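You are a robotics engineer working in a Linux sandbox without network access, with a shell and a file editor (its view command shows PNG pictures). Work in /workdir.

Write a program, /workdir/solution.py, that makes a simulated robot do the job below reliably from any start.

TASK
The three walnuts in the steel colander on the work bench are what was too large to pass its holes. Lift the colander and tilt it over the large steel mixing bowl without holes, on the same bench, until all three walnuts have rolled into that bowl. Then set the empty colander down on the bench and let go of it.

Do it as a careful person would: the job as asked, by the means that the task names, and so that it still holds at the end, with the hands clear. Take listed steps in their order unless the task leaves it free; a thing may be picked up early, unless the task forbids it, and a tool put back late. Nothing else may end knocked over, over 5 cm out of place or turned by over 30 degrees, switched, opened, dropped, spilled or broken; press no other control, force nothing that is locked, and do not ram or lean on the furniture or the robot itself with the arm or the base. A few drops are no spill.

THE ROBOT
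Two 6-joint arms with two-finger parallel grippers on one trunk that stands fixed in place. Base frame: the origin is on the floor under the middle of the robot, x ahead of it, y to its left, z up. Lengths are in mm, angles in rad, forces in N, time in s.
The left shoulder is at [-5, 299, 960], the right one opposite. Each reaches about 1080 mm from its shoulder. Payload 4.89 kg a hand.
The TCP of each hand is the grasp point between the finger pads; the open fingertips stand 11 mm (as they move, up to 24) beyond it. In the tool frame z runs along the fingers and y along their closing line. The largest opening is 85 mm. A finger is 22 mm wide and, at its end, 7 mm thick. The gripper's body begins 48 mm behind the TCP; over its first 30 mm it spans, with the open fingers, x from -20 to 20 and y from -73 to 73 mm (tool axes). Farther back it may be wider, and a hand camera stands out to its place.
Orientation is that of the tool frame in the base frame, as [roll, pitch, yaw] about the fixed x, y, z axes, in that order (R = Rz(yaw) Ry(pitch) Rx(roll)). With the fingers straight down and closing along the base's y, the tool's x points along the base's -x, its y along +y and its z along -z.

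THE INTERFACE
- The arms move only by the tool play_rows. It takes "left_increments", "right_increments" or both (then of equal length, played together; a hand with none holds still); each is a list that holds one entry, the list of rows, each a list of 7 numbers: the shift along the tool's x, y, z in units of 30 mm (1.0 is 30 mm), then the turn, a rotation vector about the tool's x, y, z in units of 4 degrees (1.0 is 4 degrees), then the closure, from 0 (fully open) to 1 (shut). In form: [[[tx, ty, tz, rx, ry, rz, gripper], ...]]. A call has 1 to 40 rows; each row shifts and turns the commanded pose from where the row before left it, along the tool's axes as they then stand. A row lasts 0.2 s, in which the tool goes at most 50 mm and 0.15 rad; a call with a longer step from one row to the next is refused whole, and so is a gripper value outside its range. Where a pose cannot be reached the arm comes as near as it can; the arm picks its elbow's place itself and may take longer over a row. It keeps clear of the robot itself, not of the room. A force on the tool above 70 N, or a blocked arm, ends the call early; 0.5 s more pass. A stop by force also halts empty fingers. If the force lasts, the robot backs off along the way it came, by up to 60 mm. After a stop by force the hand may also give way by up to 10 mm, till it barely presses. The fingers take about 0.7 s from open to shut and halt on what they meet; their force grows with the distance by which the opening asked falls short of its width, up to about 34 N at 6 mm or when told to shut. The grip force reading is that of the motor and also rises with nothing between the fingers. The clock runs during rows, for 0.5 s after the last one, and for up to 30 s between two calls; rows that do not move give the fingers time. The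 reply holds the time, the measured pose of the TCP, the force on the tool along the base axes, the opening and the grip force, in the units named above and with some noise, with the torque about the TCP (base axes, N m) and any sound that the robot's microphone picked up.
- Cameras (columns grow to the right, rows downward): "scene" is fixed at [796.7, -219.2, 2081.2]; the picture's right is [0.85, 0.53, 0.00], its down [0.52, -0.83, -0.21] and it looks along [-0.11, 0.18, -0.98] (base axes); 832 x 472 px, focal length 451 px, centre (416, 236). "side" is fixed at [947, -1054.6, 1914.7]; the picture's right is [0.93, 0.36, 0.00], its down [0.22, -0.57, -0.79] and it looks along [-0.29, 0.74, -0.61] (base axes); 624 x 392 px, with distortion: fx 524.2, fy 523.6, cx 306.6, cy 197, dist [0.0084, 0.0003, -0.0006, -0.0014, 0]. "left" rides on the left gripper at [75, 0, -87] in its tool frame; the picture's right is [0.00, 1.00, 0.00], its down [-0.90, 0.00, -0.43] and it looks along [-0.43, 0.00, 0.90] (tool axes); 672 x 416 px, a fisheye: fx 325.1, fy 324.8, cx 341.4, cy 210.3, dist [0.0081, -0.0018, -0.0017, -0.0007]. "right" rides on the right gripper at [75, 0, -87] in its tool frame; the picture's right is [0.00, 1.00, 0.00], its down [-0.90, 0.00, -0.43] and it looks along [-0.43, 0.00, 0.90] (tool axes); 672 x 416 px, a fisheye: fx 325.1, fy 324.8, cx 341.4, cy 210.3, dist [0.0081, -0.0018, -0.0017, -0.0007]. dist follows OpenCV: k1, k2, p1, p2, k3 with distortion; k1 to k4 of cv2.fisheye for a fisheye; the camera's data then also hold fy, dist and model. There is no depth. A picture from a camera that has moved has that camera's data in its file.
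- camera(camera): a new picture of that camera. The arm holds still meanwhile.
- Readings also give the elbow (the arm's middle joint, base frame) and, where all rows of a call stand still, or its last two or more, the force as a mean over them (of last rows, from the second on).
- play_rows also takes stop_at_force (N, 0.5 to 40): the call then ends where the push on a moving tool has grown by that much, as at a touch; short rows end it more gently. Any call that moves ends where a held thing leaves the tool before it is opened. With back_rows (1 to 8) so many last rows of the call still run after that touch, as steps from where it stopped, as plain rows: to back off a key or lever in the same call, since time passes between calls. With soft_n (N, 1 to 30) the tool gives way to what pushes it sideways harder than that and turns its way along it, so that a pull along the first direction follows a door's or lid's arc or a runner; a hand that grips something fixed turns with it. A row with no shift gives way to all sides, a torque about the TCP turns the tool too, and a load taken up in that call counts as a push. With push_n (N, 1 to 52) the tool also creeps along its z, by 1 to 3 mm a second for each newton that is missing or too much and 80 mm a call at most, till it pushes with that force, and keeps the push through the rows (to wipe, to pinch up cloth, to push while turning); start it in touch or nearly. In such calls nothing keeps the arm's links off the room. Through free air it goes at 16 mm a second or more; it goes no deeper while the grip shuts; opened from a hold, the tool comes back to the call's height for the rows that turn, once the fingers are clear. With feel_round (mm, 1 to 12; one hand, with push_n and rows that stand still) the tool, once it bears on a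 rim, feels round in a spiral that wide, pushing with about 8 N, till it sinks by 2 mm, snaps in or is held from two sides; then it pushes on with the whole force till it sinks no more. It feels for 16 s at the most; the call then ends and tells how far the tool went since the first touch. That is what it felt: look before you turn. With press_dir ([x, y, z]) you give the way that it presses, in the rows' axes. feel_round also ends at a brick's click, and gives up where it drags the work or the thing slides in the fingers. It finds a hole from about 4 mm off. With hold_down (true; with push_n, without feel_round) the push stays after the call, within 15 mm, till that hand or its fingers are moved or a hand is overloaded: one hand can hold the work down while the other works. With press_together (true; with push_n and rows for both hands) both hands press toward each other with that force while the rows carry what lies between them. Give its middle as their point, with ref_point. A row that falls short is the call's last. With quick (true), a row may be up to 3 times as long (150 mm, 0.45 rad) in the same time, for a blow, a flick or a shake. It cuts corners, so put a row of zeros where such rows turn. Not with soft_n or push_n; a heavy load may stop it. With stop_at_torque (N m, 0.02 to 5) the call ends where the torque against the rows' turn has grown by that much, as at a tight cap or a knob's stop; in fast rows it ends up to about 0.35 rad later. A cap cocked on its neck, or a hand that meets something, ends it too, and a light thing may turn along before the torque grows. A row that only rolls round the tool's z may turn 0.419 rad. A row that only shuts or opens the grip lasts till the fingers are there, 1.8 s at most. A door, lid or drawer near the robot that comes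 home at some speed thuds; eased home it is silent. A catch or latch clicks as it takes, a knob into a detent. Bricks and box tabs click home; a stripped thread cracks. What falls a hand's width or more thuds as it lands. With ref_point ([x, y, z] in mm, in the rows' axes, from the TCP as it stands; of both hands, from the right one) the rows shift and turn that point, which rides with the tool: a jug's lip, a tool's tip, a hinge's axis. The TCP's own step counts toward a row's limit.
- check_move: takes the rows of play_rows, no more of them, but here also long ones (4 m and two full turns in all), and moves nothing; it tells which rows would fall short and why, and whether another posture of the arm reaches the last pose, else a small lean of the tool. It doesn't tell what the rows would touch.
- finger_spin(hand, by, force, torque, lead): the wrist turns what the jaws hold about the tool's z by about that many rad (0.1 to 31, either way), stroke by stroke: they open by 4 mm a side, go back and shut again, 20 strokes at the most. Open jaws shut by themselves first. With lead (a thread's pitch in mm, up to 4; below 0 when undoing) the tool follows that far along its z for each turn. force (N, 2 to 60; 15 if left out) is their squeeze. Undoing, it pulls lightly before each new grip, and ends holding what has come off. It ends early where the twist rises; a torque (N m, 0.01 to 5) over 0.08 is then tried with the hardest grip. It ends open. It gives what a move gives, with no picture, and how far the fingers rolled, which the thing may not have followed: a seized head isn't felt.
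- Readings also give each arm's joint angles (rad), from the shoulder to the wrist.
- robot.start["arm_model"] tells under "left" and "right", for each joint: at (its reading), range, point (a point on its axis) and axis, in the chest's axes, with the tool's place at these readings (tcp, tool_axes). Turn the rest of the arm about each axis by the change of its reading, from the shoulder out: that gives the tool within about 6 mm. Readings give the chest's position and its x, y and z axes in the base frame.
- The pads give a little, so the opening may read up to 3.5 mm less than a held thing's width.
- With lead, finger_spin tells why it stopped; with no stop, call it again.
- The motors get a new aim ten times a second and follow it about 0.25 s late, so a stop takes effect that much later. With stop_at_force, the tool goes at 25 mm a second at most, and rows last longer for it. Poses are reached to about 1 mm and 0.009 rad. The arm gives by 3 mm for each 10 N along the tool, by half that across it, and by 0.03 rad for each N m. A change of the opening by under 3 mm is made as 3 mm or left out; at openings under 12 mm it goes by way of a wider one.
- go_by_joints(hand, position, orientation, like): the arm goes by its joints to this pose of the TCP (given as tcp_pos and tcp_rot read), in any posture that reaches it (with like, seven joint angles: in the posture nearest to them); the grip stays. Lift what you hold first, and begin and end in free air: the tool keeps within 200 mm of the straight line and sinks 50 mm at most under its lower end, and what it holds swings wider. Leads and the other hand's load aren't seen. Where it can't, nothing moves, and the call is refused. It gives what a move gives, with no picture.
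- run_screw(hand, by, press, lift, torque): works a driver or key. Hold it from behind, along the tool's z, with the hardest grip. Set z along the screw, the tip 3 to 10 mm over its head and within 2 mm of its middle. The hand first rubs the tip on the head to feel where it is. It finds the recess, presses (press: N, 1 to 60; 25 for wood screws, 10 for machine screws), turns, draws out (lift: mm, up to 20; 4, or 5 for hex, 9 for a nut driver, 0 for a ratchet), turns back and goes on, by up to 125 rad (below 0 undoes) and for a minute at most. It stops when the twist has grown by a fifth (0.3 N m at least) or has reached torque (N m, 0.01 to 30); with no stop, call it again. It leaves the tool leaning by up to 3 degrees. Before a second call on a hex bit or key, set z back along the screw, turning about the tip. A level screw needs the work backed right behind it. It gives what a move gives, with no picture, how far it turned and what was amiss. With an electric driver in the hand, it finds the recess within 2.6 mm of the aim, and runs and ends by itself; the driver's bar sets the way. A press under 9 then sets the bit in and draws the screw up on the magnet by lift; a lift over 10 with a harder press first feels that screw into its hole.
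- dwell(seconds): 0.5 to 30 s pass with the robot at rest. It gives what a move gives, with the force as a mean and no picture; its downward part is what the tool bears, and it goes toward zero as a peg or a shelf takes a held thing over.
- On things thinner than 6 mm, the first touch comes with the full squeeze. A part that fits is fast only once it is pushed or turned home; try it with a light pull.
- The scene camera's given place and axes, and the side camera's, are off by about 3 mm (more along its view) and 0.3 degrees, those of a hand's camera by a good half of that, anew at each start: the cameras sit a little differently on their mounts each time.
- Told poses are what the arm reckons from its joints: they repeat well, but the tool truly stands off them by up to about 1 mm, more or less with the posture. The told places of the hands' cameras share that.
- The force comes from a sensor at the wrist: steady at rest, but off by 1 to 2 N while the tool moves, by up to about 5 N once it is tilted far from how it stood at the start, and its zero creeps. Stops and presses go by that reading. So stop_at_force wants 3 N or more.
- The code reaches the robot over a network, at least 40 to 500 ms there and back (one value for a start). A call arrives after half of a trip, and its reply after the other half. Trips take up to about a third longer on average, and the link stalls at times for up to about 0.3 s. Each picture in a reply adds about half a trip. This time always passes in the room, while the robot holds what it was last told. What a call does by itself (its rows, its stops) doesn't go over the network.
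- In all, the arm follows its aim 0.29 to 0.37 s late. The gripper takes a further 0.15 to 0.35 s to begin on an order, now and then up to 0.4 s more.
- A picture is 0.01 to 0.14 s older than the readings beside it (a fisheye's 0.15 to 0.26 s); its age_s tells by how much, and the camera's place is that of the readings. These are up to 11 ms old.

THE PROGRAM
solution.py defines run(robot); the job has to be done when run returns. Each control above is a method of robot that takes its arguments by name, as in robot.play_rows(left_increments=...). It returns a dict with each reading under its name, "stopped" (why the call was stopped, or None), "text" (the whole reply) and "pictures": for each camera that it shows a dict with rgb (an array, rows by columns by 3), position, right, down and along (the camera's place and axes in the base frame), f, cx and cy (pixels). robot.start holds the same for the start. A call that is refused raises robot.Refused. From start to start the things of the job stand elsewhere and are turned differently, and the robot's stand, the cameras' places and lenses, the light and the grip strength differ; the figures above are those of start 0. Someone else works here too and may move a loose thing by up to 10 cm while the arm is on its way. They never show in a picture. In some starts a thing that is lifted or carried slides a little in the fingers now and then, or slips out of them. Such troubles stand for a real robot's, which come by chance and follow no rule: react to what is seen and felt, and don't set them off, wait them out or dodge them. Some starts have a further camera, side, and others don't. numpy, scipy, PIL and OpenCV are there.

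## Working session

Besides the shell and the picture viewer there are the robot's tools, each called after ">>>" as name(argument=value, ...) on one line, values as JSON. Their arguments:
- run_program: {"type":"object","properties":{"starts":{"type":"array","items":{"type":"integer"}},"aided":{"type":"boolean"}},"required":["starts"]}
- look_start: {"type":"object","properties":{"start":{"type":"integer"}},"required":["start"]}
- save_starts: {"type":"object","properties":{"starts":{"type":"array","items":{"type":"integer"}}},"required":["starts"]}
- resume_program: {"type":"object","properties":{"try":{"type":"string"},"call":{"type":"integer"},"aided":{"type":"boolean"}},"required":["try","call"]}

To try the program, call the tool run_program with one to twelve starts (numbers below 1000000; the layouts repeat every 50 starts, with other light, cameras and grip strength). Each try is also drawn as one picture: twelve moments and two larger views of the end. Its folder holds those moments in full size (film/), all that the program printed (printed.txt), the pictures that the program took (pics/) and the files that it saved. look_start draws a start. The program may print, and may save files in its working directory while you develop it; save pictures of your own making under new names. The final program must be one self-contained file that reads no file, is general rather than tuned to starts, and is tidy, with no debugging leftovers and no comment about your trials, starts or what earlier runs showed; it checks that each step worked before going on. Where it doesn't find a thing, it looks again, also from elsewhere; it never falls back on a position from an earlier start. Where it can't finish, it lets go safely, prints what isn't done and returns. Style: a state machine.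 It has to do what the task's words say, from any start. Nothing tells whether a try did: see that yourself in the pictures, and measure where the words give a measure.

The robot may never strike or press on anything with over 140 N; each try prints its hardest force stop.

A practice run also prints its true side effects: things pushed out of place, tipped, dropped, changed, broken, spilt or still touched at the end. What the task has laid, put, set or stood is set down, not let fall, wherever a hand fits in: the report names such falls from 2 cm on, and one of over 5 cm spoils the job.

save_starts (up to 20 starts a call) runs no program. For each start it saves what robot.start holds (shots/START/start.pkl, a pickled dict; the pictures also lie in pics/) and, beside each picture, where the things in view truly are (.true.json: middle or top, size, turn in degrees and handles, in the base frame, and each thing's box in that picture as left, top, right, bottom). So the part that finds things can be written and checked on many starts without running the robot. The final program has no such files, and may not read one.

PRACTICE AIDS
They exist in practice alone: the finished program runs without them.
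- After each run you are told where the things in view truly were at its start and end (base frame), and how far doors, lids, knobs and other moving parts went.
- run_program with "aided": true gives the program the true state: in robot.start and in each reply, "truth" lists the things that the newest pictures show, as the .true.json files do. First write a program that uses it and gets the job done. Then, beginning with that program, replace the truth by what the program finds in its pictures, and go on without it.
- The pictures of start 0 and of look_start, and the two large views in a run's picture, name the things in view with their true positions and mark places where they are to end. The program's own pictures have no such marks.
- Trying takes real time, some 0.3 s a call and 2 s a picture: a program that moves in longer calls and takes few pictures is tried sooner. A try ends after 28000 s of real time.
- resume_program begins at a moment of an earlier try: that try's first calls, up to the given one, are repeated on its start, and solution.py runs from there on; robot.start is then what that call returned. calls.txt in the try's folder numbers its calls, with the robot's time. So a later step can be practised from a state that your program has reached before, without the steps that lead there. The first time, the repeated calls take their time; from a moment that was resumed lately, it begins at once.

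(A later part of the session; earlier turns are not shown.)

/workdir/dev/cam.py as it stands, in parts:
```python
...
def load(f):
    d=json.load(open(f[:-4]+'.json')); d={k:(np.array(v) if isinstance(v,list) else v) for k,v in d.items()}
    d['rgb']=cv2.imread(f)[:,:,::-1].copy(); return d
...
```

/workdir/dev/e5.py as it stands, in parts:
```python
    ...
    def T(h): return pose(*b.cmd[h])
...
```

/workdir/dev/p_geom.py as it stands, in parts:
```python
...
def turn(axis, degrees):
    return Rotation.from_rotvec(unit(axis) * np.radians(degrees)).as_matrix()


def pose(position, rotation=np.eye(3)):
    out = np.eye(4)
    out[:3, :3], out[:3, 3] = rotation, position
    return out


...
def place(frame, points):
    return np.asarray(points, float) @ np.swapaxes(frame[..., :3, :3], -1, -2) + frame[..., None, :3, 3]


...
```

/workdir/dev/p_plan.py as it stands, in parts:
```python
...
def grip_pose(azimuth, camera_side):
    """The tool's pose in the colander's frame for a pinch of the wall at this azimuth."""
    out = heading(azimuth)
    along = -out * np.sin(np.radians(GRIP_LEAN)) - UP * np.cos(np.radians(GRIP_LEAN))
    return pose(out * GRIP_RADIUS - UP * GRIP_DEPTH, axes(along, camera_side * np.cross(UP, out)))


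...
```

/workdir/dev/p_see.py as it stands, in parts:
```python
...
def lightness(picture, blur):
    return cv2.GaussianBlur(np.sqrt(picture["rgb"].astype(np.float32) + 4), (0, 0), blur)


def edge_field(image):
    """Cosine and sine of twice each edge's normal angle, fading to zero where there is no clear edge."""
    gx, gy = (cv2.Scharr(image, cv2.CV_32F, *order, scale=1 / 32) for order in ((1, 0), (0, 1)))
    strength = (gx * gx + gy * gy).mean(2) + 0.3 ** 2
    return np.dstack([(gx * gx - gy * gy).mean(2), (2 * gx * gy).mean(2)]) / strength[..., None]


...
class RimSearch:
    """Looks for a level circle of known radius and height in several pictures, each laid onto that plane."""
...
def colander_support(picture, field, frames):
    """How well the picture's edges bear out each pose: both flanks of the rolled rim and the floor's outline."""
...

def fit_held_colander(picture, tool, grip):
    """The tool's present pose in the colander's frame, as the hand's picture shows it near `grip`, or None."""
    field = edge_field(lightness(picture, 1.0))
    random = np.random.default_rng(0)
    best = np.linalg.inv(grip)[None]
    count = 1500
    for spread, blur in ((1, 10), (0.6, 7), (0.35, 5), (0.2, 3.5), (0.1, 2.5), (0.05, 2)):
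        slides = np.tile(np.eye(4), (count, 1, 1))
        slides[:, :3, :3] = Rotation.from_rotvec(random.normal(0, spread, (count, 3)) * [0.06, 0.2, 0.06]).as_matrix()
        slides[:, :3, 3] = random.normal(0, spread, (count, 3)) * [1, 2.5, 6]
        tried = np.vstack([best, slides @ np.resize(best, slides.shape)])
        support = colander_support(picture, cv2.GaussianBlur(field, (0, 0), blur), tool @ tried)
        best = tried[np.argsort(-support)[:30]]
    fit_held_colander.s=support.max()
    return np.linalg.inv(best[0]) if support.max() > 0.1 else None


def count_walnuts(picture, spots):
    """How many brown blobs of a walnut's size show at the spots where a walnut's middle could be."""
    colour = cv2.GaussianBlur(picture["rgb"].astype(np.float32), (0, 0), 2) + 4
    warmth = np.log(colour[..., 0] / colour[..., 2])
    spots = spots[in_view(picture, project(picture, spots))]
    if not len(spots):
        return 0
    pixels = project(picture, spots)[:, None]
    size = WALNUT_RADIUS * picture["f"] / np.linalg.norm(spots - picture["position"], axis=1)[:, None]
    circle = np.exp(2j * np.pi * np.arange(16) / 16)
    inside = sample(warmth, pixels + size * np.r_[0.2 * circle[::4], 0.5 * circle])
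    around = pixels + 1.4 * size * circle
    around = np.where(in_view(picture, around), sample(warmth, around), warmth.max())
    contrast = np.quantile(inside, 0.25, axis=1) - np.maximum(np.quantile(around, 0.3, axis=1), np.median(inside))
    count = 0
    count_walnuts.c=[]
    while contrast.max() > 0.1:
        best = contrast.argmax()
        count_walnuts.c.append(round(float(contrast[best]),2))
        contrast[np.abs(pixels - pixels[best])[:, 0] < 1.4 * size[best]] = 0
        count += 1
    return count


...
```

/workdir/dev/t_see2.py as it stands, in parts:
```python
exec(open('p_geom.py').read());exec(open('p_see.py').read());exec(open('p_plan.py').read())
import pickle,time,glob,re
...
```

```bash
cd /workdir/dev; python3 - <<'E'
s=open('p_see.py').read()
a=s.index('def fit_held_colander');b=s.index('def count_walnuts')
s=s[:a]+'''def fit_colander(picture, guess, pivot, shift, twist):
    """The colander's pose near `guess` in a hand's picture, or None if it isn't there.

    It is taken to be off by about `shift` (mm) along the axes of the frame `pivot` and `twist` (degrees) about them.
    """
    field = edge_field(lightness(picture, 1.0))
    random = np.random.default_rng(0)
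    count = 1500
    best = np.zeros((1, 6))
    for spread, blur in ((1, 10), (0.6, 7), (0.35, 5), (0.2, 3.5), (0.1, 2.5), (0.05, 2)):
        tried = np.resize(best, (count, 6)) + random.normal(0, spread, (count, 6))
        moves = np.tile(np.eye(4), (count, 1, 1))
        moves[:, :3, :3] = Rotation.from_rotvec(tried[:, 3:] * twist, degrees=True).as_matrix()
        moves[:, :3, 3] = tried[:, :3] * shift
        frames = pivot @ moves @ np.linalg.inv(pivot) @ guess
        support = colander_support(picture, cv2.GaussianBlur(field, (0, 0), blur), frames)
        order = np.argsort(-support * np.exp(-PRI * (tried ** 2).sum(1)))
        best = tried[order[:30]]
    fit_colander.s=support[order[0]]
    return frames[order[0]] if support[order[0]] > 0.0 else None


'''+s[b:]
open('p_see.py','w').write(s)
E
cat > t_see4.py <<'E'
exec(open('p_geom.py').read());exec(open('p_see.py').read());exec(open('p_plan.py').read())
import pickle,time,glob,re,json
np.set_printoptions(precision=2,suppress=True,linewidth=200)
R=[]
for i in range(0,40,2):
    S=pickle.load(open(f'../shots/{i}/start.pkl','rb'));c=json.load(open(f'../shots/{i}/pics/000_scene.true.json'))['things'][0]['centre']
    row=[]
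    for cams in(('scene','left','right'),('scene','side','left','right')):
        zs=np.arange(-43,44,10); sc=np.array([RimSearch([S['pictures'][k] for k in cams],np.array([*c[:2],1035+z]),(20,20),118,3).score for z in zs])
        w=np.maximum(sc-0.85*sc.max(),0);row+=[zs[sc.argmax()],round(w@zs/w.sum())]
    R.append(row)
print(np.array(R).T)
D=[]
for d in sorted(glob.glob('../runs/010*')):
    phi=float(re.search(r'plan (\S+)',open(d+'/out.txt').read())[1])
    D+=[(e,grip_pose(phi,1)) for e in pickle.load(open(d+'/log.pkl','rb')) if e['cam']=='left']
rng=np.random.default_rng(1)
for PRI in(0.02,0.05):
    A=[];B=[];N=[]
    for e,grip in D:
        c=e['known']['colander'];tool=e['tool']
        if e['tag'] in('pre','off'):
            g=pose(np.array([*c['centre'][:2],1035])+rng.normal(0,5,3));F=fit_colander(e['pic'],g,g,(8,8,10),0);A.append([*(F[:3,3]-[*c['centre'][:2],1035]),fit_colander.s])
            fit_colander(e['pic'],tool@np.linalg.inv(grip),tool,(1,2.5,6),(2,12,3));N.append(fit_colander.s)
        elif e['tag']!='inspect':
            F=fit_colander(e['pic'],tool@pose([0,0,rng.normal(0,3)],turn([0,1,0],rng.normal(0,6)))@np.linalg.inv(grip),tool,(1,2.5,6),(2,12,3))
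            B.append([*tool[:3,:3].T@(place(F,[[0,0,-62.5]])[0]-c['centre']),np.degrees(np.arccos(F[2,2]))-c['tilt'],fit_colander.s])
    for X in(A,B): print(PRI,np.mean(X,0),np.std(X,0),np.min(X,0),np.max(X,0))
    print('absent',max(N))
E
time python3 t_see4.py
```

```text
[[ 7 -3 -3 -3  7  7 -3 -3  7  7  7  7  7  7  7 -3 -3 -3 -3 -3]
 [ 3  2  2  1  4  7  1  2  6  3  5  5  5  2  2  1  1  2 -1  1]
 [ 7  7  7  7  7  7 -3  7  7  7  7 -3  7  7  7 -3 -3  7 -3 -3]
 [ 4  3  3  2  3  4 -3  2  2  2  3  2  4  4  3  0  1  2  1  2]]
0.02 [-1.35 -0.36  1.26  0.53] [1.79 0.9  1.22 0.02] [-3.33 -1.95 -1.59  0.49] [2.43 1.42 2.54 0.56]
0.02 [ 0.14 -0.78  1.13  0.27  0.27] [2.27 2.1  2.56 0.59 0.04] [-6.8  -4.99 -3.24 -0.83  0.19] [3.1  3.42 7.33 1.56 0.33]
absent 0.14902713608305115
0.05 [-1.32 -0.47  1.24  0.53] [1.72 0.75 1.21 0.02] [-3.25 -1.79 -1.34  0.49] [2.29 1.05 2.52 0.56]
0.05 [ 0.32 -0.52  0.71  0.15  0.26] [1.76 1.67 2.46 0.61 0.04] [-6.21 -4.03 -3.73 -1.06  0.19] [2.8  3.47 6.07 1.3  0.31]
absent 0.1452561551232713
real	0m41.599s
user	0m38.874s
sys	0m4.024s
```

```bash
cd /workdir/dev; ls -la; cat p_geom.py; cat p_plan.py
```

```text
total 6660
drwxr-xr-x 2 agent agent    4096 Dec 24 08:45 .
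drwxr-xr-x 7 agent agent    4096 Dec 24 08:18 ..
-rw-r--r-- 1 agent agent    1470 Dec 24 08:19 cam.py
-rw-r--r-- 1 agent agent     641 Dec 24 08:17 e1.py
-rw-r--r-- 1 agent agent     459 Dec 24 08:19 e2.py
-rw-r--r-- 1 agent agent     707 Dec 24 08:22 e3.py
-rw-r--r-- 1 agent agent    2255 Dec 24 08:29 e4.py
-rw-r--r-- 1 agent agent    3026 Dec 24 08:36 e5.py
-rw-r--r-- 1 agent agent    2217 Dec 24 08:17 kin.py
-rw-r--r-- 1 agent agent     436 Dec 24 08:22 last.py
-rw-r--r-- 1 agent agent    2534 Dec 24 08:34 lib.py
-rw-r--r-- 1 agent agent 2427204 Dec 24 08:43 m1.png
-rw-r--r-- 1 agent agent 4281842 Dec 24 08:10 m2.png
-rw-r--r-- 1 agent agent     611 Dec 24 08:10 mont.py
-rw-r--r-- 1 agent agent    3106 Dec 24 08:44 p_geom.py
-rw-r--r-- 1 agent agent    7033 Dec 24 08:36 p_plan.py
-rw-r--r-- 1 agent agent    8748 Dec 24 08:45 p_see.py
-rw-r--r-- 1 agent agent    1769 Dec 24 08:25 study.py
-rw-r--r-- 1 agent agent    1307 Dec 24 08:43 t_cal.py
-rw-r--r-- 1 agent agent     846 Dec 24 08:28 t_dbg.py
-rw-r--r-- 1 agent agent     923 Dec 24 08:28 t_plan.py
-rw-r--r-- 1 agent agent    1299 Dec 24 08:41 t_see.py
-rw-r--r-- 1 agent agent    1920 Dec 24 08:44 t_see2.py
-rw-r--r-- 1 agent agent    1460 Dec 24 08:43 t_see3.py
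-rw-r--r-- 1 agent agent    1804 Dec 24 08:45 t_see4.py
import numpy as np
import cv2
from scipy.spatial.transform import Rotation

UP = np.array([0.0, 0.0, 1.0])
HANDS = ("left", "right")

# The things (mm). A vessel's frame has its origin in the middle of the rim and z out of the mouth.
BENCH_Z = 910.0
BOWL_RADIUS, BOWL_HEIGHT, BOWL_HANDLE_REACH = 100.0, 150.0, 137.0
COLANDER_RADIUS, COLANDER_HEIGHT, FOOT_RADIUS = 118.0, 125.0, 62.0
COLANDER_PROFILE = [(COLANDER_RADIUS, 0), (108, -25), (103, -45), (90, -70), (FOOT_RADIUS, -COLANDER_HEIGHT)]
COLANDER_BEAD, BOWL_BEAD = 3.0, 1.0  # half the thickness of each rim
HANDLE_LOOP = [(116, -32), (140, -29), (147, -20), (147, 20), (140, 29), (116, 32)]
WALNUTS, WALNUT_RADIUS = 3, 16.5

# The pads pinch the wall below the rim's flange and lie flush with it.
GRIP_RADIUS, GRIP_DEPTH, GRIP_LEAN = 107.5, 28.0, 16.0
APPROACH = 90.0
TRIAL_LIFT = 20.0
CLEARANCE = 25.0
READY_TILT, POUR_TILT, UTMOST_TILT = 50.0, 104.0, 114.0
LIP_SETBACK = 30.0


# ---------------------------------------------------------------- geometry

def unit(v):
    return np.asarray(v, float) / np.linalg.norm(v)


def heading(degrees):
    return np.stack([np.cos(np.radians(degrees)), np.sin(np.radians(degrees)), np.zeros(np.shape(degrees))], -1)


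def bearing(v):
    return np.degrees(np.arctan2(v[1], v[0]))


def turn(axis, degrees):
    return Rotation.from_rotvec(unit(axis) * np.radians(degrees)).as_matrix()


def pose(position, rotation=np.eye(3)):
    out = np.eye(4)
    out[:3, :3], out[:3, 3] = rotation, position
    return out


def axes(z, x):
    """The rotation with this z axis whose x axis is nearest to x."""
    z = unit(z)
    x = unit(x - z * np.dot(x, z))
    return np.column_stack([x, np.cross(z, x), z])


def place(frame, points):
    return np.asarray(points, float) @ np.swapaxes(frame[..., :3, :3], -1, -2) + frame[..., None, :3, 3]


def gap(a, b):
    """Distance (mm) and angle (degrees) between two poses."""
    cosine = (np.sum(a[:3, :3] * b[:3, :3]) - 1) / 2
    return np.linalg.norm(a[:3, 3] - b[:3, 3]), np.degrees(np.arccos(np.clip(cosine, -1, 1)))


def blend(a, b, count):
    """So many evenly spaced poses after a, ending at b."""
    share = np.arange(1, count + 1)[:, None] / count
    twist = Rotation.from_matrix(a[:3, :3].T @ b[:3, :3]).as_rotvec()
    out = np.tile(np.eye(4), (count, 1, 1))
    out[:, :3, :3] = a[:3, :3] @ Rotation.from_rotvec(share * twist).as_matrix()
    out[:, :3, 3] = a[:3, 3] + share * (b[:3, 3] - a[:3, 3])
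    return out


def ring(radius, z=0.0, count=24):
    return radius * heading(np.arange(count) * 360.0 / count) + z * UP


def handle_points(per_side):
    """Points along both wire handles, in the colander's frame."""
    loop = np.array(HANDLE_LOOP, float)
    length = np.r_[0, np.cumsum(np.linalg.norm(np.diff(loop, axis=0), axis=1))]
    at = np.linspace(0, length[-1], per_side)
    one = np.column_stack([np.interp(at, length, loop[:, 0]), np.interp(at, length, loop[:, 1]), np.full(per_side, -4.0)])
    return np.vstack([one, one * [-1, -1, 1]])


COLANDER_HULL = np.vstack([ring(r, z) for r, z in COLANDER_PROFILE] + [handle_points(7)])


# ---------------------------------------------------------------- planning

class Arm:
    """Kinematics of one arm, for many postures at once."""

    def __init__(self, reading, hand):
        model = reading["arm_model"][hand]
        chest = pose(reading["chest position"], np.array(reading["chest axes"]).T)
        limits = np.array(model["range"])
        self.used = limits[:, 1] > limits[:, 0]
        self.low, self.high = limits[self.used].T
        self.zero = np.array(model["at"])[self.used]
        self.points = place(chest, model["point"])[self.used]
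        self.axes = (np.array(model["axis"]) @ chest[:3, :3].T)[self.used]
        self.tool = chest @ pose(model["tcp"], np.array(model["tool_axes"]).T)
        self.base = self.points[0]

    def forward(self, joints):
        """Tool poses, and a point on each joint's axis with its direction."""
        frame = np.tile(np.eye(4), (len(joints), 1, 1))
        link = frame.copy()
        points, directions = [], []
        for point, axis, angle in zip(self.points, self.axes, (joints - self.zero).T):
            points.append(frame[:, :3, :3] @ point + frame[:, :3, 3])
            directions.append(frame[:, :3, :3] @ axis)
            link[:, :3, :3] = Rotation.from_rotvec(angle[:, None] * axis).as_matrix()
            link[:, :3, 3] = point - link[:, :3, :3] @ point
            frame = frame @ link
        return frame @ self.tool, np.stack(points, 1), np.stack(directions, 1)

    def follow(self, joints, paths):
        """Trace tool paths. Gives the last postures, and each path's room (rad) to limits and singularities.

        The room is negative where a path is out of reach or brings the wrist down among the things on the bench.
        """
        joints = np.broadcast_to(joints, (len(paths), len(self.zero))).copy()
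        room = np.full(len(paths), np.inf)
        for goal in np.swapaxes(paths, 0, 1):
            for _ in range(5):
                tool, points, directions = self.forward(joints)
                twist = 0.5 * np.cross(tool[:, :3, :3], goal[:, :3, :3], axis=1).sum(2)
                error = np.hstack([(goal[:, :3, 3] - tool[:, :3, 3]) / 300, twist])
                jacobian = np.dstack([np.cross(directions, tool[:, None, :3, 3] - points) / 300, directions])
                normal = jacobian @ np.swapaxes(jacobian, 1, 2) + 1e-4 * np.eye(len(self.zero))
                step = np.linalg.solve(normal, jacobian @ error[..., None])[..., 0]
                step /= np.maximum(1, np.abs(step).max(1, keepdims=True) / 0.4)
                joints = np.clip(joints + step, self.low, self.high)
            wrist_bend = np.linalg.norm(np.cross(directions[:, -3], directions[:, -1]), axis=1)
            room = np.minimum.reduce([room, wrist_bend, (joints - self.low).min(1), (self.high - joints).min(1)])
            too_low = points[:, -3:, 2].min(1) < BENCH_Z + BOWL_HEIGHT + 70
            room[too_low | (np.linalg.norm(error, axis=1) > 0.005)] = -1
        return joints, room


def grip_pose(azimuth, camera_side):
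    """The tool's pose in the colander's frame for a pinch of the wall at this azimuth."""
    out = heading(azimuth)
    along = -out * np.sin(np.radians(GRIP_LEAN)) - UP * np.cos(np.radians(GRIP_LEAN))
    return pose(out * GRIP_RADIUS - UP * GRIP_DEPTH, axes(along, camera_side * np.cross(UP, out)))


def backed_off(tool, distance=APPROACH):
    return tool @ pose(-distance * UP)


def hand_to_bowl(tool, bowl):
    """Least distance from the half-open gripper and its camera to the bowl, wherever its handle points."""
    body = [(x, y, z) for x in (-20, 20) for y, z in ((-35, 20), (35, 20), (-68, -45), (68, -45))]
    camera = [(x, y, -62) for x in (50, 100) for y in (-25, 25)]
    offset = place(tool, body + camera) - bowl
    across = np.linalg.norm(offset[:, :2], axis=1)
    return min(np.maximum(across - BOWL_RADIUS, offset[:, 2]).min(),
               np.maximum(across - BOWL_HANDLE_REACH, offset[:, 2] + 10).min())


def skim(frames):
    """These colander poses at the height where its lowest point just clears the bowl's rim."""
    frames = np.array(frames)
    frames[..., 2, 3] += BENCH_Z + BOWL_HEIGHT + CLEARANCE - place(frames, COLANDER_HULL)[..., 2].min(-1)
    return frames


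def pouring(bowl, lip, toward, tilts):
    """Colander poses with the rim's point at azimuth `lip` lowest, over the bowl, pouring toward that bearing."""
    out = np.tile(np.eye(4), (len(tilts), 1, 1))
    tipped = Rotation.from_rotvec(np.radians(tilts)[:, None] * heading(toward + 90)).as_matrix()
    out[:, :3, :3] = tipped @ turn(UP, toward - lip)
    out[:, :3, 3] = bowl - LIP_SETBACK * heading(toward) - out[:, :3, :3] @ (COLANDER_RADIUS * heading(lip))
    return skim(out)


def raised(standing, grip):
    """The colander lifted over its place, leaning toward the hand, which spares the arm's reach."""
    lean = turn(np.cross(UP, grip[:3, 3]), 20)
    return skim(standing @ pose((0, 0, 0), lean))


def plan_pours(arm, joints, starts, grips, bowl):
    """For each way of holding the raised colander, the best (cost, lip, bearing) to pour with, or None."""
    options, paths = [], []
    for index, (start, grip) in enumerate(zip(starts, grips)):
        for aside in (0, -20, 20, -40, 40, -60, 60):
            lip = bearing(-grip[:3, 3]) + aside
            if abs(lip % 180 - 90) > 36:
                continue
            for swing in range(-120, 121, 20):
                toward = bearing(start[:3, :3] @ heading(lip)) + swing
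                pour = pouring(bowl, lip, toward, np.linspace(READY_TILT, UTMOST_TILT, 7))
                paths.append(np.vstack([skim(blend(start, pour[0], 8)), pour[1:]]) @ grip)
                options.append((index, abs(aside) / 200 + abs(swing) / 600 + abs(lip % 180 - 90) / 300, lip, toward))
    best = [None] * len(grips)
    if options:
        _, rooms = arm.follow(joints[[option[0] for option in options]], np.array(paths))
        for (index, cost, lip, toward), room in zip(options, rooms):
            cost -= 2 * min(room, 0.5)
            if room > 0.12 and (best[index] is None or cost < best[index][0]):
                best[index] = (cost, lip, toward)
    return best


def plan_grips(arm, joints, tool, standing, bowl):
    """The grips by which this arm can raise the colander: each with its cost and the posture after raising."""
    grips = [grip_pose(half + azimuth, side) for half in (0, 180) for azimuth in range(30, 151, 20) for side in (1, -1)]
    paths = []
    for grip in grips:
        held = standing @ grip
        paths.append(np.vstack([blend(tool, backed_off(held), 10), blend(backed_off(held), held, 2),
                                blend(standing, raised(standing, grip), 4) @ grip]))
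    postures, rooms = arm.follow(joints, np.array(paths))
    spaces = [hand_to_bowl(standing @ grip, bowl) for grip in grips]
    return [(grip, -2 * min(room, 0.4) - min(space, 40) / 100, posture)
            for grip, posture, room, space in zip(grips, postures, rooms, spaces) if room > 0.12 and space > 8]
```

```bash
cd /workdir/dev; cat p_see.py; cat lib.py; cat e5.py
```

```text
# ---------------------------------------------------------------- vision

def project(picture, points):
    """Pixels of base-frame points as complex numbers (column + 1j * row)."""
    offset = points - picture["position"]
    x, y, z = (offset @ picture[axis] for axis in ("right", "down", "along"))
    k = picture.get("dist")
    if picture.get("model") == "fisheye":
        radius = np.hypot(x, y) + 1e-9
        angle = np.minimum(np.arctan2(radius, z), 1.6)
        scale = angle * np.polyval([*k[::-1], 1], angle ** 2) / radius
        u, v = x * scale, y * scale
    else:
        u, v = x / np.maximum(z, 1), y / np.maximum(z, 1)
        if k is not None:
            u, v = np.clip(u, -2, 2), np.clip(v, -2, 2)
            r2 = np.minimum(u * u + v * v, 1.5)
            scale = np.polyval([k[4], k[1], k[0], 1], r2)
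            u, v = (u * scale + 2 * k[2] * u * v + k[3] * (r2 + 2 * u * u),
                    v * scale + 2 * k[3] * u * v + k[2] * (r2 + 2 * v * v))
    return picture["cx"] + picture["f"] * u + 1j * (picture["cy"] + picture.get("fy", picture["f"]) * v)


def sample(image, pixels):
    return cv2.remap(image, pixels.real.astype(np.float32), pixels.imag.astype(np.float32), cv2.INTER_LINEAR)


def in_view(picture, pixels):
    rows, columns = picture["rgb"].shape[:2]
    return (pixels.real > 1) & (pixels.real < columns - 2) & (pixels.imag > 1) & (pixels.imag < rows - 2)


def lightness(picture, blur):
    return cv2.GaussianBlur(np.sqrt(picture["rgb"].astype(np.float32) + 4), (0, 0), blur)


def edge_field(image):
    """Cosine and sine of twice each edge's normal angle, fading to zero where there is no clear edge."""
    gx, gy = (cv2.Scharr(image, cv2.CV_32F, *order, scale=1 / 32) for order in ((1, 0), (0, 1)))
    strength = (gx * gx + gy * gy).mean(2) + 0.3 ** 2
    return np.dstack([(gx * gx - gy * gy).mean(2), (2 * gx * gy).mean(2)]) / strength[..., None]


def edge_support(field, curves):
    """How well each curve (a row of pixels) runs along edges, from -1 to 1."""
    direction = np.diff(curves, axis=1)
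    normal = -(direction / (np.abs(direction) + 1e-9)) ** 2
    seen = sample(field, curves[:, :-1] + direction / 2)
    return (seen[..., 0] * normal.real + seen[..., 1] * normal.imag).mean(1)


def peak(scores):
    return np.unravel_index(np.argmax(scores), scores.shape)


class RimSearch:
    """Looks for a level circle of known radius and height in several pictures, each laid onto that plane."""

    STEP = 2.0

    def __init__(self, pictures, middle, half_size, radius, bead):
        x, y = (np.arange(-half, half + 1, self.STEP) for half in np.add(half_size, 160))
        self.grid = middle + np.dstack([*np.meshgrid(x, y), np.full((len(y), len(x)), -bead)])
        self.fields = [self.lay_flat(picture, middle) for picture in pictures]
        self.scores = [self.match_circle(field, radius, bead) for field in self.fields]
        slack = cv2.getStructuringElement(cv2.MORPH_ELLIPSE, (7, 7))  # the cameras disagree by some mm
        total = sum(cv2.GaussianBlur(cv2.dilate(score, slack), (0, 0), 1.5) for score in self.scores)
        near = np.linalg.norm(self.grid - self.grid[peak(total)], axis=2)
        self.score, self.rival = total.max(), total[near > 30].max()
        self.found = self.score > max(0.35, 1.5 * self.rival)
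        self.peaks = [peak(np.where(near < 14, score, -1)) for score in self.scores]
        weights = [max(score[at], 0.01) ** 3 / np.sum((self.grid[at] - picture["position"]) ** 2)
                   for picture, score, at in zip(pictures, self.scores, self.peaks)]
        self.middle = np.average([self.grid[at] for at in self.peaks], axis=0, weights=weights) + bead * UP

    def lay_flat(self, picture, middle):
        pixels = project(picture, self.grid)
        seen = cv2.erode(in_view(picture, pixels).astype(np.uint8), np.ones((3, 3), np.uint8))
        pixels_per_step = self.STEP * picture["f"] / np.linalg.norm(middle - picture["position"])
        return edge_field(sample(lightness(picture, max(0.5, 0.4 * pixels_per_step)), pixels)) * seen[..., None]

    def match_circle(self, field, radius, bead):
        reach = int(radius / self.STEP) + 8
        x, y = np.meshgrid(*[np.arange(-reach, reach + 1) * self.STEP] * 2)
        off = np.abs(np.hypot(x, y) - radius + bead) - bead
        band, beside = np.exp(-0.5 * (off / 2) ** 2), np.exp(-0.5 * ((off - 9) / 2) ** 2)
        kernel = (band / band.sum() - beside / beside.sum()) * np.exp(2j * np.arctan2(y, x))
        return sum(cv2.filter2D(field[..., i], -1, part, borderType=cv2.BORDER_CONSTANT)
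                   for i, part in enumerate((kernel.real, kernel.imag)))

    def handle_yaw(self):
        """The bearing of the colander's handles on this rim, or None if they don't show."""
        yaws = np.arange(-90, 90)
        support = np.zeros(len(yaws))
        for loop in np.split(handle_points(30) @ [1, 1j, 0] / self.STEP, 2):
            turned = loop * np.exp(1j * np.radians(yaws))[:, None]
            for field, (row, column) in zip(self.fields, self.peaks):
                support += edge_support(cv2.GaussianBlur(field, (0, 0), 1), turned + column + 1j * row)
        self.hs=support
        return yaws[support.argmax()] if support.max() > 0.4 else None


def colander_support(picture, field, frames):
    """How well the picture's edges bear out each pose: both flanks of the rolled rim and the floor's outline."""
    rim = place(frames, ring(COLANDER_RADIUS - COLANDER_BEAD, -COLANDER_BEAD, 120))
    pixels = project(picture, rim)
    across = 1j * np.gradient(pixels, axis=1)
    across *= COLANDER_BEAD * picture["f"] / np.linalg.norm(rim - picture["position"], axis=2) / (np.abs(across) + 1e-9)
    floor = project(picture, place(frames, ring(58, -105, 60)))
    return (edge_support(field, pixels + across) + edge_support(field, pixels - across) + edge_support(field, floor)) / 3


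def fit_colander(picture, guess, pivot, shift, twist):
    """The colander's pose near `guess` in a hand's picture, or None if it isn't there.

    It is taken to be off by about `shift` (mm) along the axes of the frame `pivot` and `twist` (degrees) about them.
    """
    field = edge_field(lightness(picture, 1.0))
    random = np.random.default_rng(0)
    count = 1500
    best = np.zeros((1, 6))
    for spread, blur in ((1, 10), (0.6, 7), (0.35, 5), (0.2, 3.5), (0.1, 2.5), (0.05, 2)):
        tried = np.resize(best, (count, 6)) + random.normal(0, spread, (count, 6))
        moves = np.tile(np.eye(4), (count, 1, 1))
        moves[:, :3, :3] = Rotation.from_rotvec(tried[:, 3:] * twist, degrees=True).as_matrix()
        moves[:, :3, 3] = tried[:, :3] * shift
        frames = pivot @ moves @ np.linalg.inv(pivot) @ guess
        support = colander_support(picture, cv2.GaussianBlur(field, (0, 0), blur), frames)
        order = np.argsort(-support * np.exp(-PRI * (tried ** 2).sum(1)))
        best = tried[order[:30]]
    fit_colander.s=support[order[0]]
    return frames[order[0]] if support[order[0]] > 0.0 else None


def count_walnuts(picture, spots):
    """How many brown blobs of a walnut's size show at the spots where a walnut's middle could be."""
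    colour = cv2.GaussianBlur(picture["rgb"].astype(np.float32), (0, 0), 2) + 4
    warmth = np.log(colour[..., 0] / colour[..., 2])
    spots = spots[in_view(picture, project(picture, spots))]
    if not len(spots):
        return 0
    pixels = project(picture, spots)[:, None]
    size = WALNUT_RADIUS * picture["f"] / np.linalg.norm(spots - picture["position"], axis=1)[:, None]
    circle = np.exp(2j * np.pi * np.arange(16) / 16)
    inside = sample(warmth, pixels + size * np.r_[0.2 * circle[::4], 0.5 * circle])
    around = pixels + 1.4 * size * circle
    around = np.where(in_view(picture, around), sample(warmth, around), warmth.max())
    contrast = np.quantile(inside, 0.25, axis=1) - np.maximum(np.quantile(around, 0.3, axis=1), np.median(inside))
    count = 0
    count_walnuts.c=[]
    while contrast.max() > 0.1:
        best = contrast.argmax()
        count_walnuts.c.append(round(float(contrast[best]),2))
        contrast[np.abs(pixels - pixels[best])[:, 0] < 1.4 * size[best]] = 0
        count += 1
    return count


def spots_on(profile):
    """Points every few mm on the surface of revolution with this (radius, z) profile."""
    radii, heights = np.transpose(profile)
    length = np.r_[0, np.cumsum(np.hypot(np.diff(radii), np.diff(heights)))]
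    at = np.arange(0, length[-1], 3.0)
    return np.vstack([ring(r, z, int(2 * r) + 1) for r, z in zip(np.interp(at, length, radii), np.interp(at, length, heights))])


COLANDER_SPOTS = spots_on([(0, -91), (46, -91), (76, -60), (87, -38)])
BOWL_SPOTS = spots_on([(0, -131), (50, -131), (66, -115)])


import numpy as np, cv2
from scipy.spatial.transform import Rotation as Rot

def unit(v):
    v=np.asarray(v,float); return v/np.linalg.norm(v)
def rot(axis,deg): return Rot.from_rotvec(unit(axis)*np.radians(deg)).as_matrix()
def frame(z,x):
    z=unit(z); x=np.asarray(x,float); x=unit(x-z*(x@z)); return np.column_stack([x,np.cross(z,x),z])
class Bot:
    names=('colander',)
    def __init__(s,robot):
        s.r=robot; s.last=robot.start; s.cmd={h:s.pose(h) for h in('left','right')}
        s.grip={h:(0.0 if s.last[h+'_width']>80 else 1.0 if s.last[h+'_grasp_force']>5 else 1-s.last[h+'_width']/85) for h in('left','right')}
    def pose(s,h):
        return np.array(s.last[h+'_tcp_pos'],float),Rot.from_euler('xyz',s.last[h+'_tcp_rot']).as_matrix()
    def rows(s,h,poses,grip):
        p,R=s.cmd[h]; out=[]
        for q,S in poses:
            out.append([*(R.T@(q-p)/30),*(np.degrees(Rot.from_matrix(R.T@S).as_rotvec())/4),grip]); p,R=q,S
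        return [[float(x) for x in r] for r in out]
    def line(s,h,q,S=None,mm=35,deg=6):
        p,R=s.cmd[h]; q=np.asarray(q,float); S=R if S is None else S
        w=Rot.from_matrix(R.T@S).as_rotvec()
        n=max(1,int(np.ceil(max(np.linalg.norm(q-p)/mm,np.degrees(np.linalg.norm(w))/deg))))
        return [(p+(q-p)*k/n,R@Rot.from_rotvec(w*k/n).as_matrix()) for k in range(1,n+1)]
    def play(s,h,poses,grip=None,**kw):
        if grip is not None: s.grip[h]=grip
        for i in range(0,len(poses),40):
            part=poses[i:i+40]
            s.last=s.r.play_rows(**{h+'_increments':[s.rows(h,part,s.grip[h])]},**kw)
            s.cmd[h]=part[-1]
            if s.last['stopped']: s.show(h)
            if s.last['stopped']:
                s.cmd[h]=s.pose(h); break
        return s.last
    def move(s,h,q,S=None,mm=35,deg=6,**kw): return s.play(h,s.line(h,q,S,mm,deg),**kw)
    def hold(s,h,grip,n=2): return s.play(h,[s.cmd[h]]*n,grip)
    def show(s,h):
        p,R=s.pose(h); q,S=s.cmd[h]; L=s.last
        print(f"t={L['t']} {h} pos={p} err={np.round(p-q,1)} rerr={np.round(np.degrees(Rot.from_matrix(R@S.T).as_rotvec()),1)} F={L[h+'_force']} T={L[h+'_ft_torque']} w={L[h+'_width']} g={L[h+'_grasp_force']} stop={L['stopped']}")
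    def truth(s,cam='scene'):
        r=s.r.camera(camera=cam); t=r.get('truth')
        if t is None: return None
        t=t['things'] if isinstance(t,dict) else t
        print('   truth',[(x['name'][:3],x['centre'],x['yaw'],x['tilt']) if x['name']!='walnut' else x['centre'] for x in t if x['name'] in s.names])
        return t
import pickle
import sys
def run(robot):
    sys.stdout=open('out.txt','w',buffering=1)
    b=Bot(robot); S=robot.start; log=[]
    def T(h): return pose(*b.cmd[h])
    def go(h,M,**kw): return b.move(h,M[:3,3],M[:3,:3],**kw)
    def play(h,Ms,**kw):
        r=b.play(h,[(M[:3,3],M[:3,:3]) for M in Ms],**kw)
        if r.get('heard'): print('heard',r['heard'])
        if r['stopped']:
            see('stop',['left','right','scene','side']); robot.dwell(seconds=3); see('stop2',['left','right','scene','side']); raise SystemExit
        return r
    known={}
    def see(tag,cams):
        for c in cams:
            if c not in S['pictures']: continue
            r=robot.camera(camera=c); t=r['truth']
            for x in t: known[x['name']]=x
            log.append(dict(tag=tag,cam=c,pic=r['pictures'][c],truth=t,known=dict(known),tool=pose(*b.pose('left'))))
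        pickle.dump(log,open('log.pkl','wb'))
        c,w=known['colander'],known['mixer bowl']
        print(tag,b.last['t'],c['centre'],c['yaw'],c['tilt'],'inhand',(np.linalg.inv(pose(*b.pose('left')))@[*c['centre'],1])[:3].round(),w['centre'],w['yaw'])
        return pose([*c['centre'][:2],1035],turn(UP,c['yaw'])),np.array([*w['centre'][:2],1060.])
    def main():
        st,bowl=see('start',['scene'])
        eye=st[:3,3]+[-170,-230,320]; d=bowl-eye
        go('right',pose(eye,axes(unit(d)-0.75*UP,-d*[1,1,0])))
        h='left'
        for k in range(3):
            a=Arm(S,h); G=plan_grips(a,np.array(b.last[h+'_joint angles'])[a.used],T(h),st,bowl)
            P=plan_pours(a,np.array([g[2] for g in G]),[raised(st,g[0]) for g in G],[g[0] for g in G],bowl)
            _,grip,lip,tw=min([(g[1]+p[0],g[0],p[1],p[2]) for g,p in zip(G,P) if p],key=lambda x:x[0])
            print('plan',bearing(grip[:3,3]),lip,tw)
            b.grip[h]=0.5
            go(h,backed_off(st@grip))
            s2,b2=see('pre',['left','right','scene'])
            moved=gap(s2,st)[0]>3 or np.linalg.norm(b2-bowl)>3
            st,bowl=s2,b2
            if not moved: break
        go(h,st@grip,mm=12); see('down',['left']); b.hold(h,1,3)
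        up=raised(st,grip)
        play(h,blend(st,up,14)@grip); b.hold(h,1,2)
        _,bowl=see('raised',['left','right','scene'])
        pour=pouring(bowl,lip,tw,[50])
        play(h,skim(blend(up,pour[0],26))@grip)
        _,bowl=see('ready',['left','right','scene','side'])
        go(h,pouring(bowl,lip,tw,[50])[0]@grip,mm=15)
        play(h,pouring(bowl,lip,tw,np.arange(52,107,2))@grip); b.hold(h,1,2)
        see('poured',['left','right'])
        play(h,pouring(bowl,lip,tw,np.arange(105,49,-5))@grip)
        play(h,skim(blend(pouring(bowl,lip,tw,[50])[0],up,22))@grip)
        see('back',['left'])
        play(h,blend(up,st,14)@grip)
        b.hold(h,1,2)
        b.hold(h,0.5,1); go(h,backed_off(st@grip),mm=15)
        see('off',['left'])
        go(h,T(h)@pose([0,0,-60]))
        go(h,pose(bowl+[50,0,110],axes(-UP,[-1,0,0])))
        see('inspect',['left','scene'])
    try: main()
    except SystemExit: pass
```

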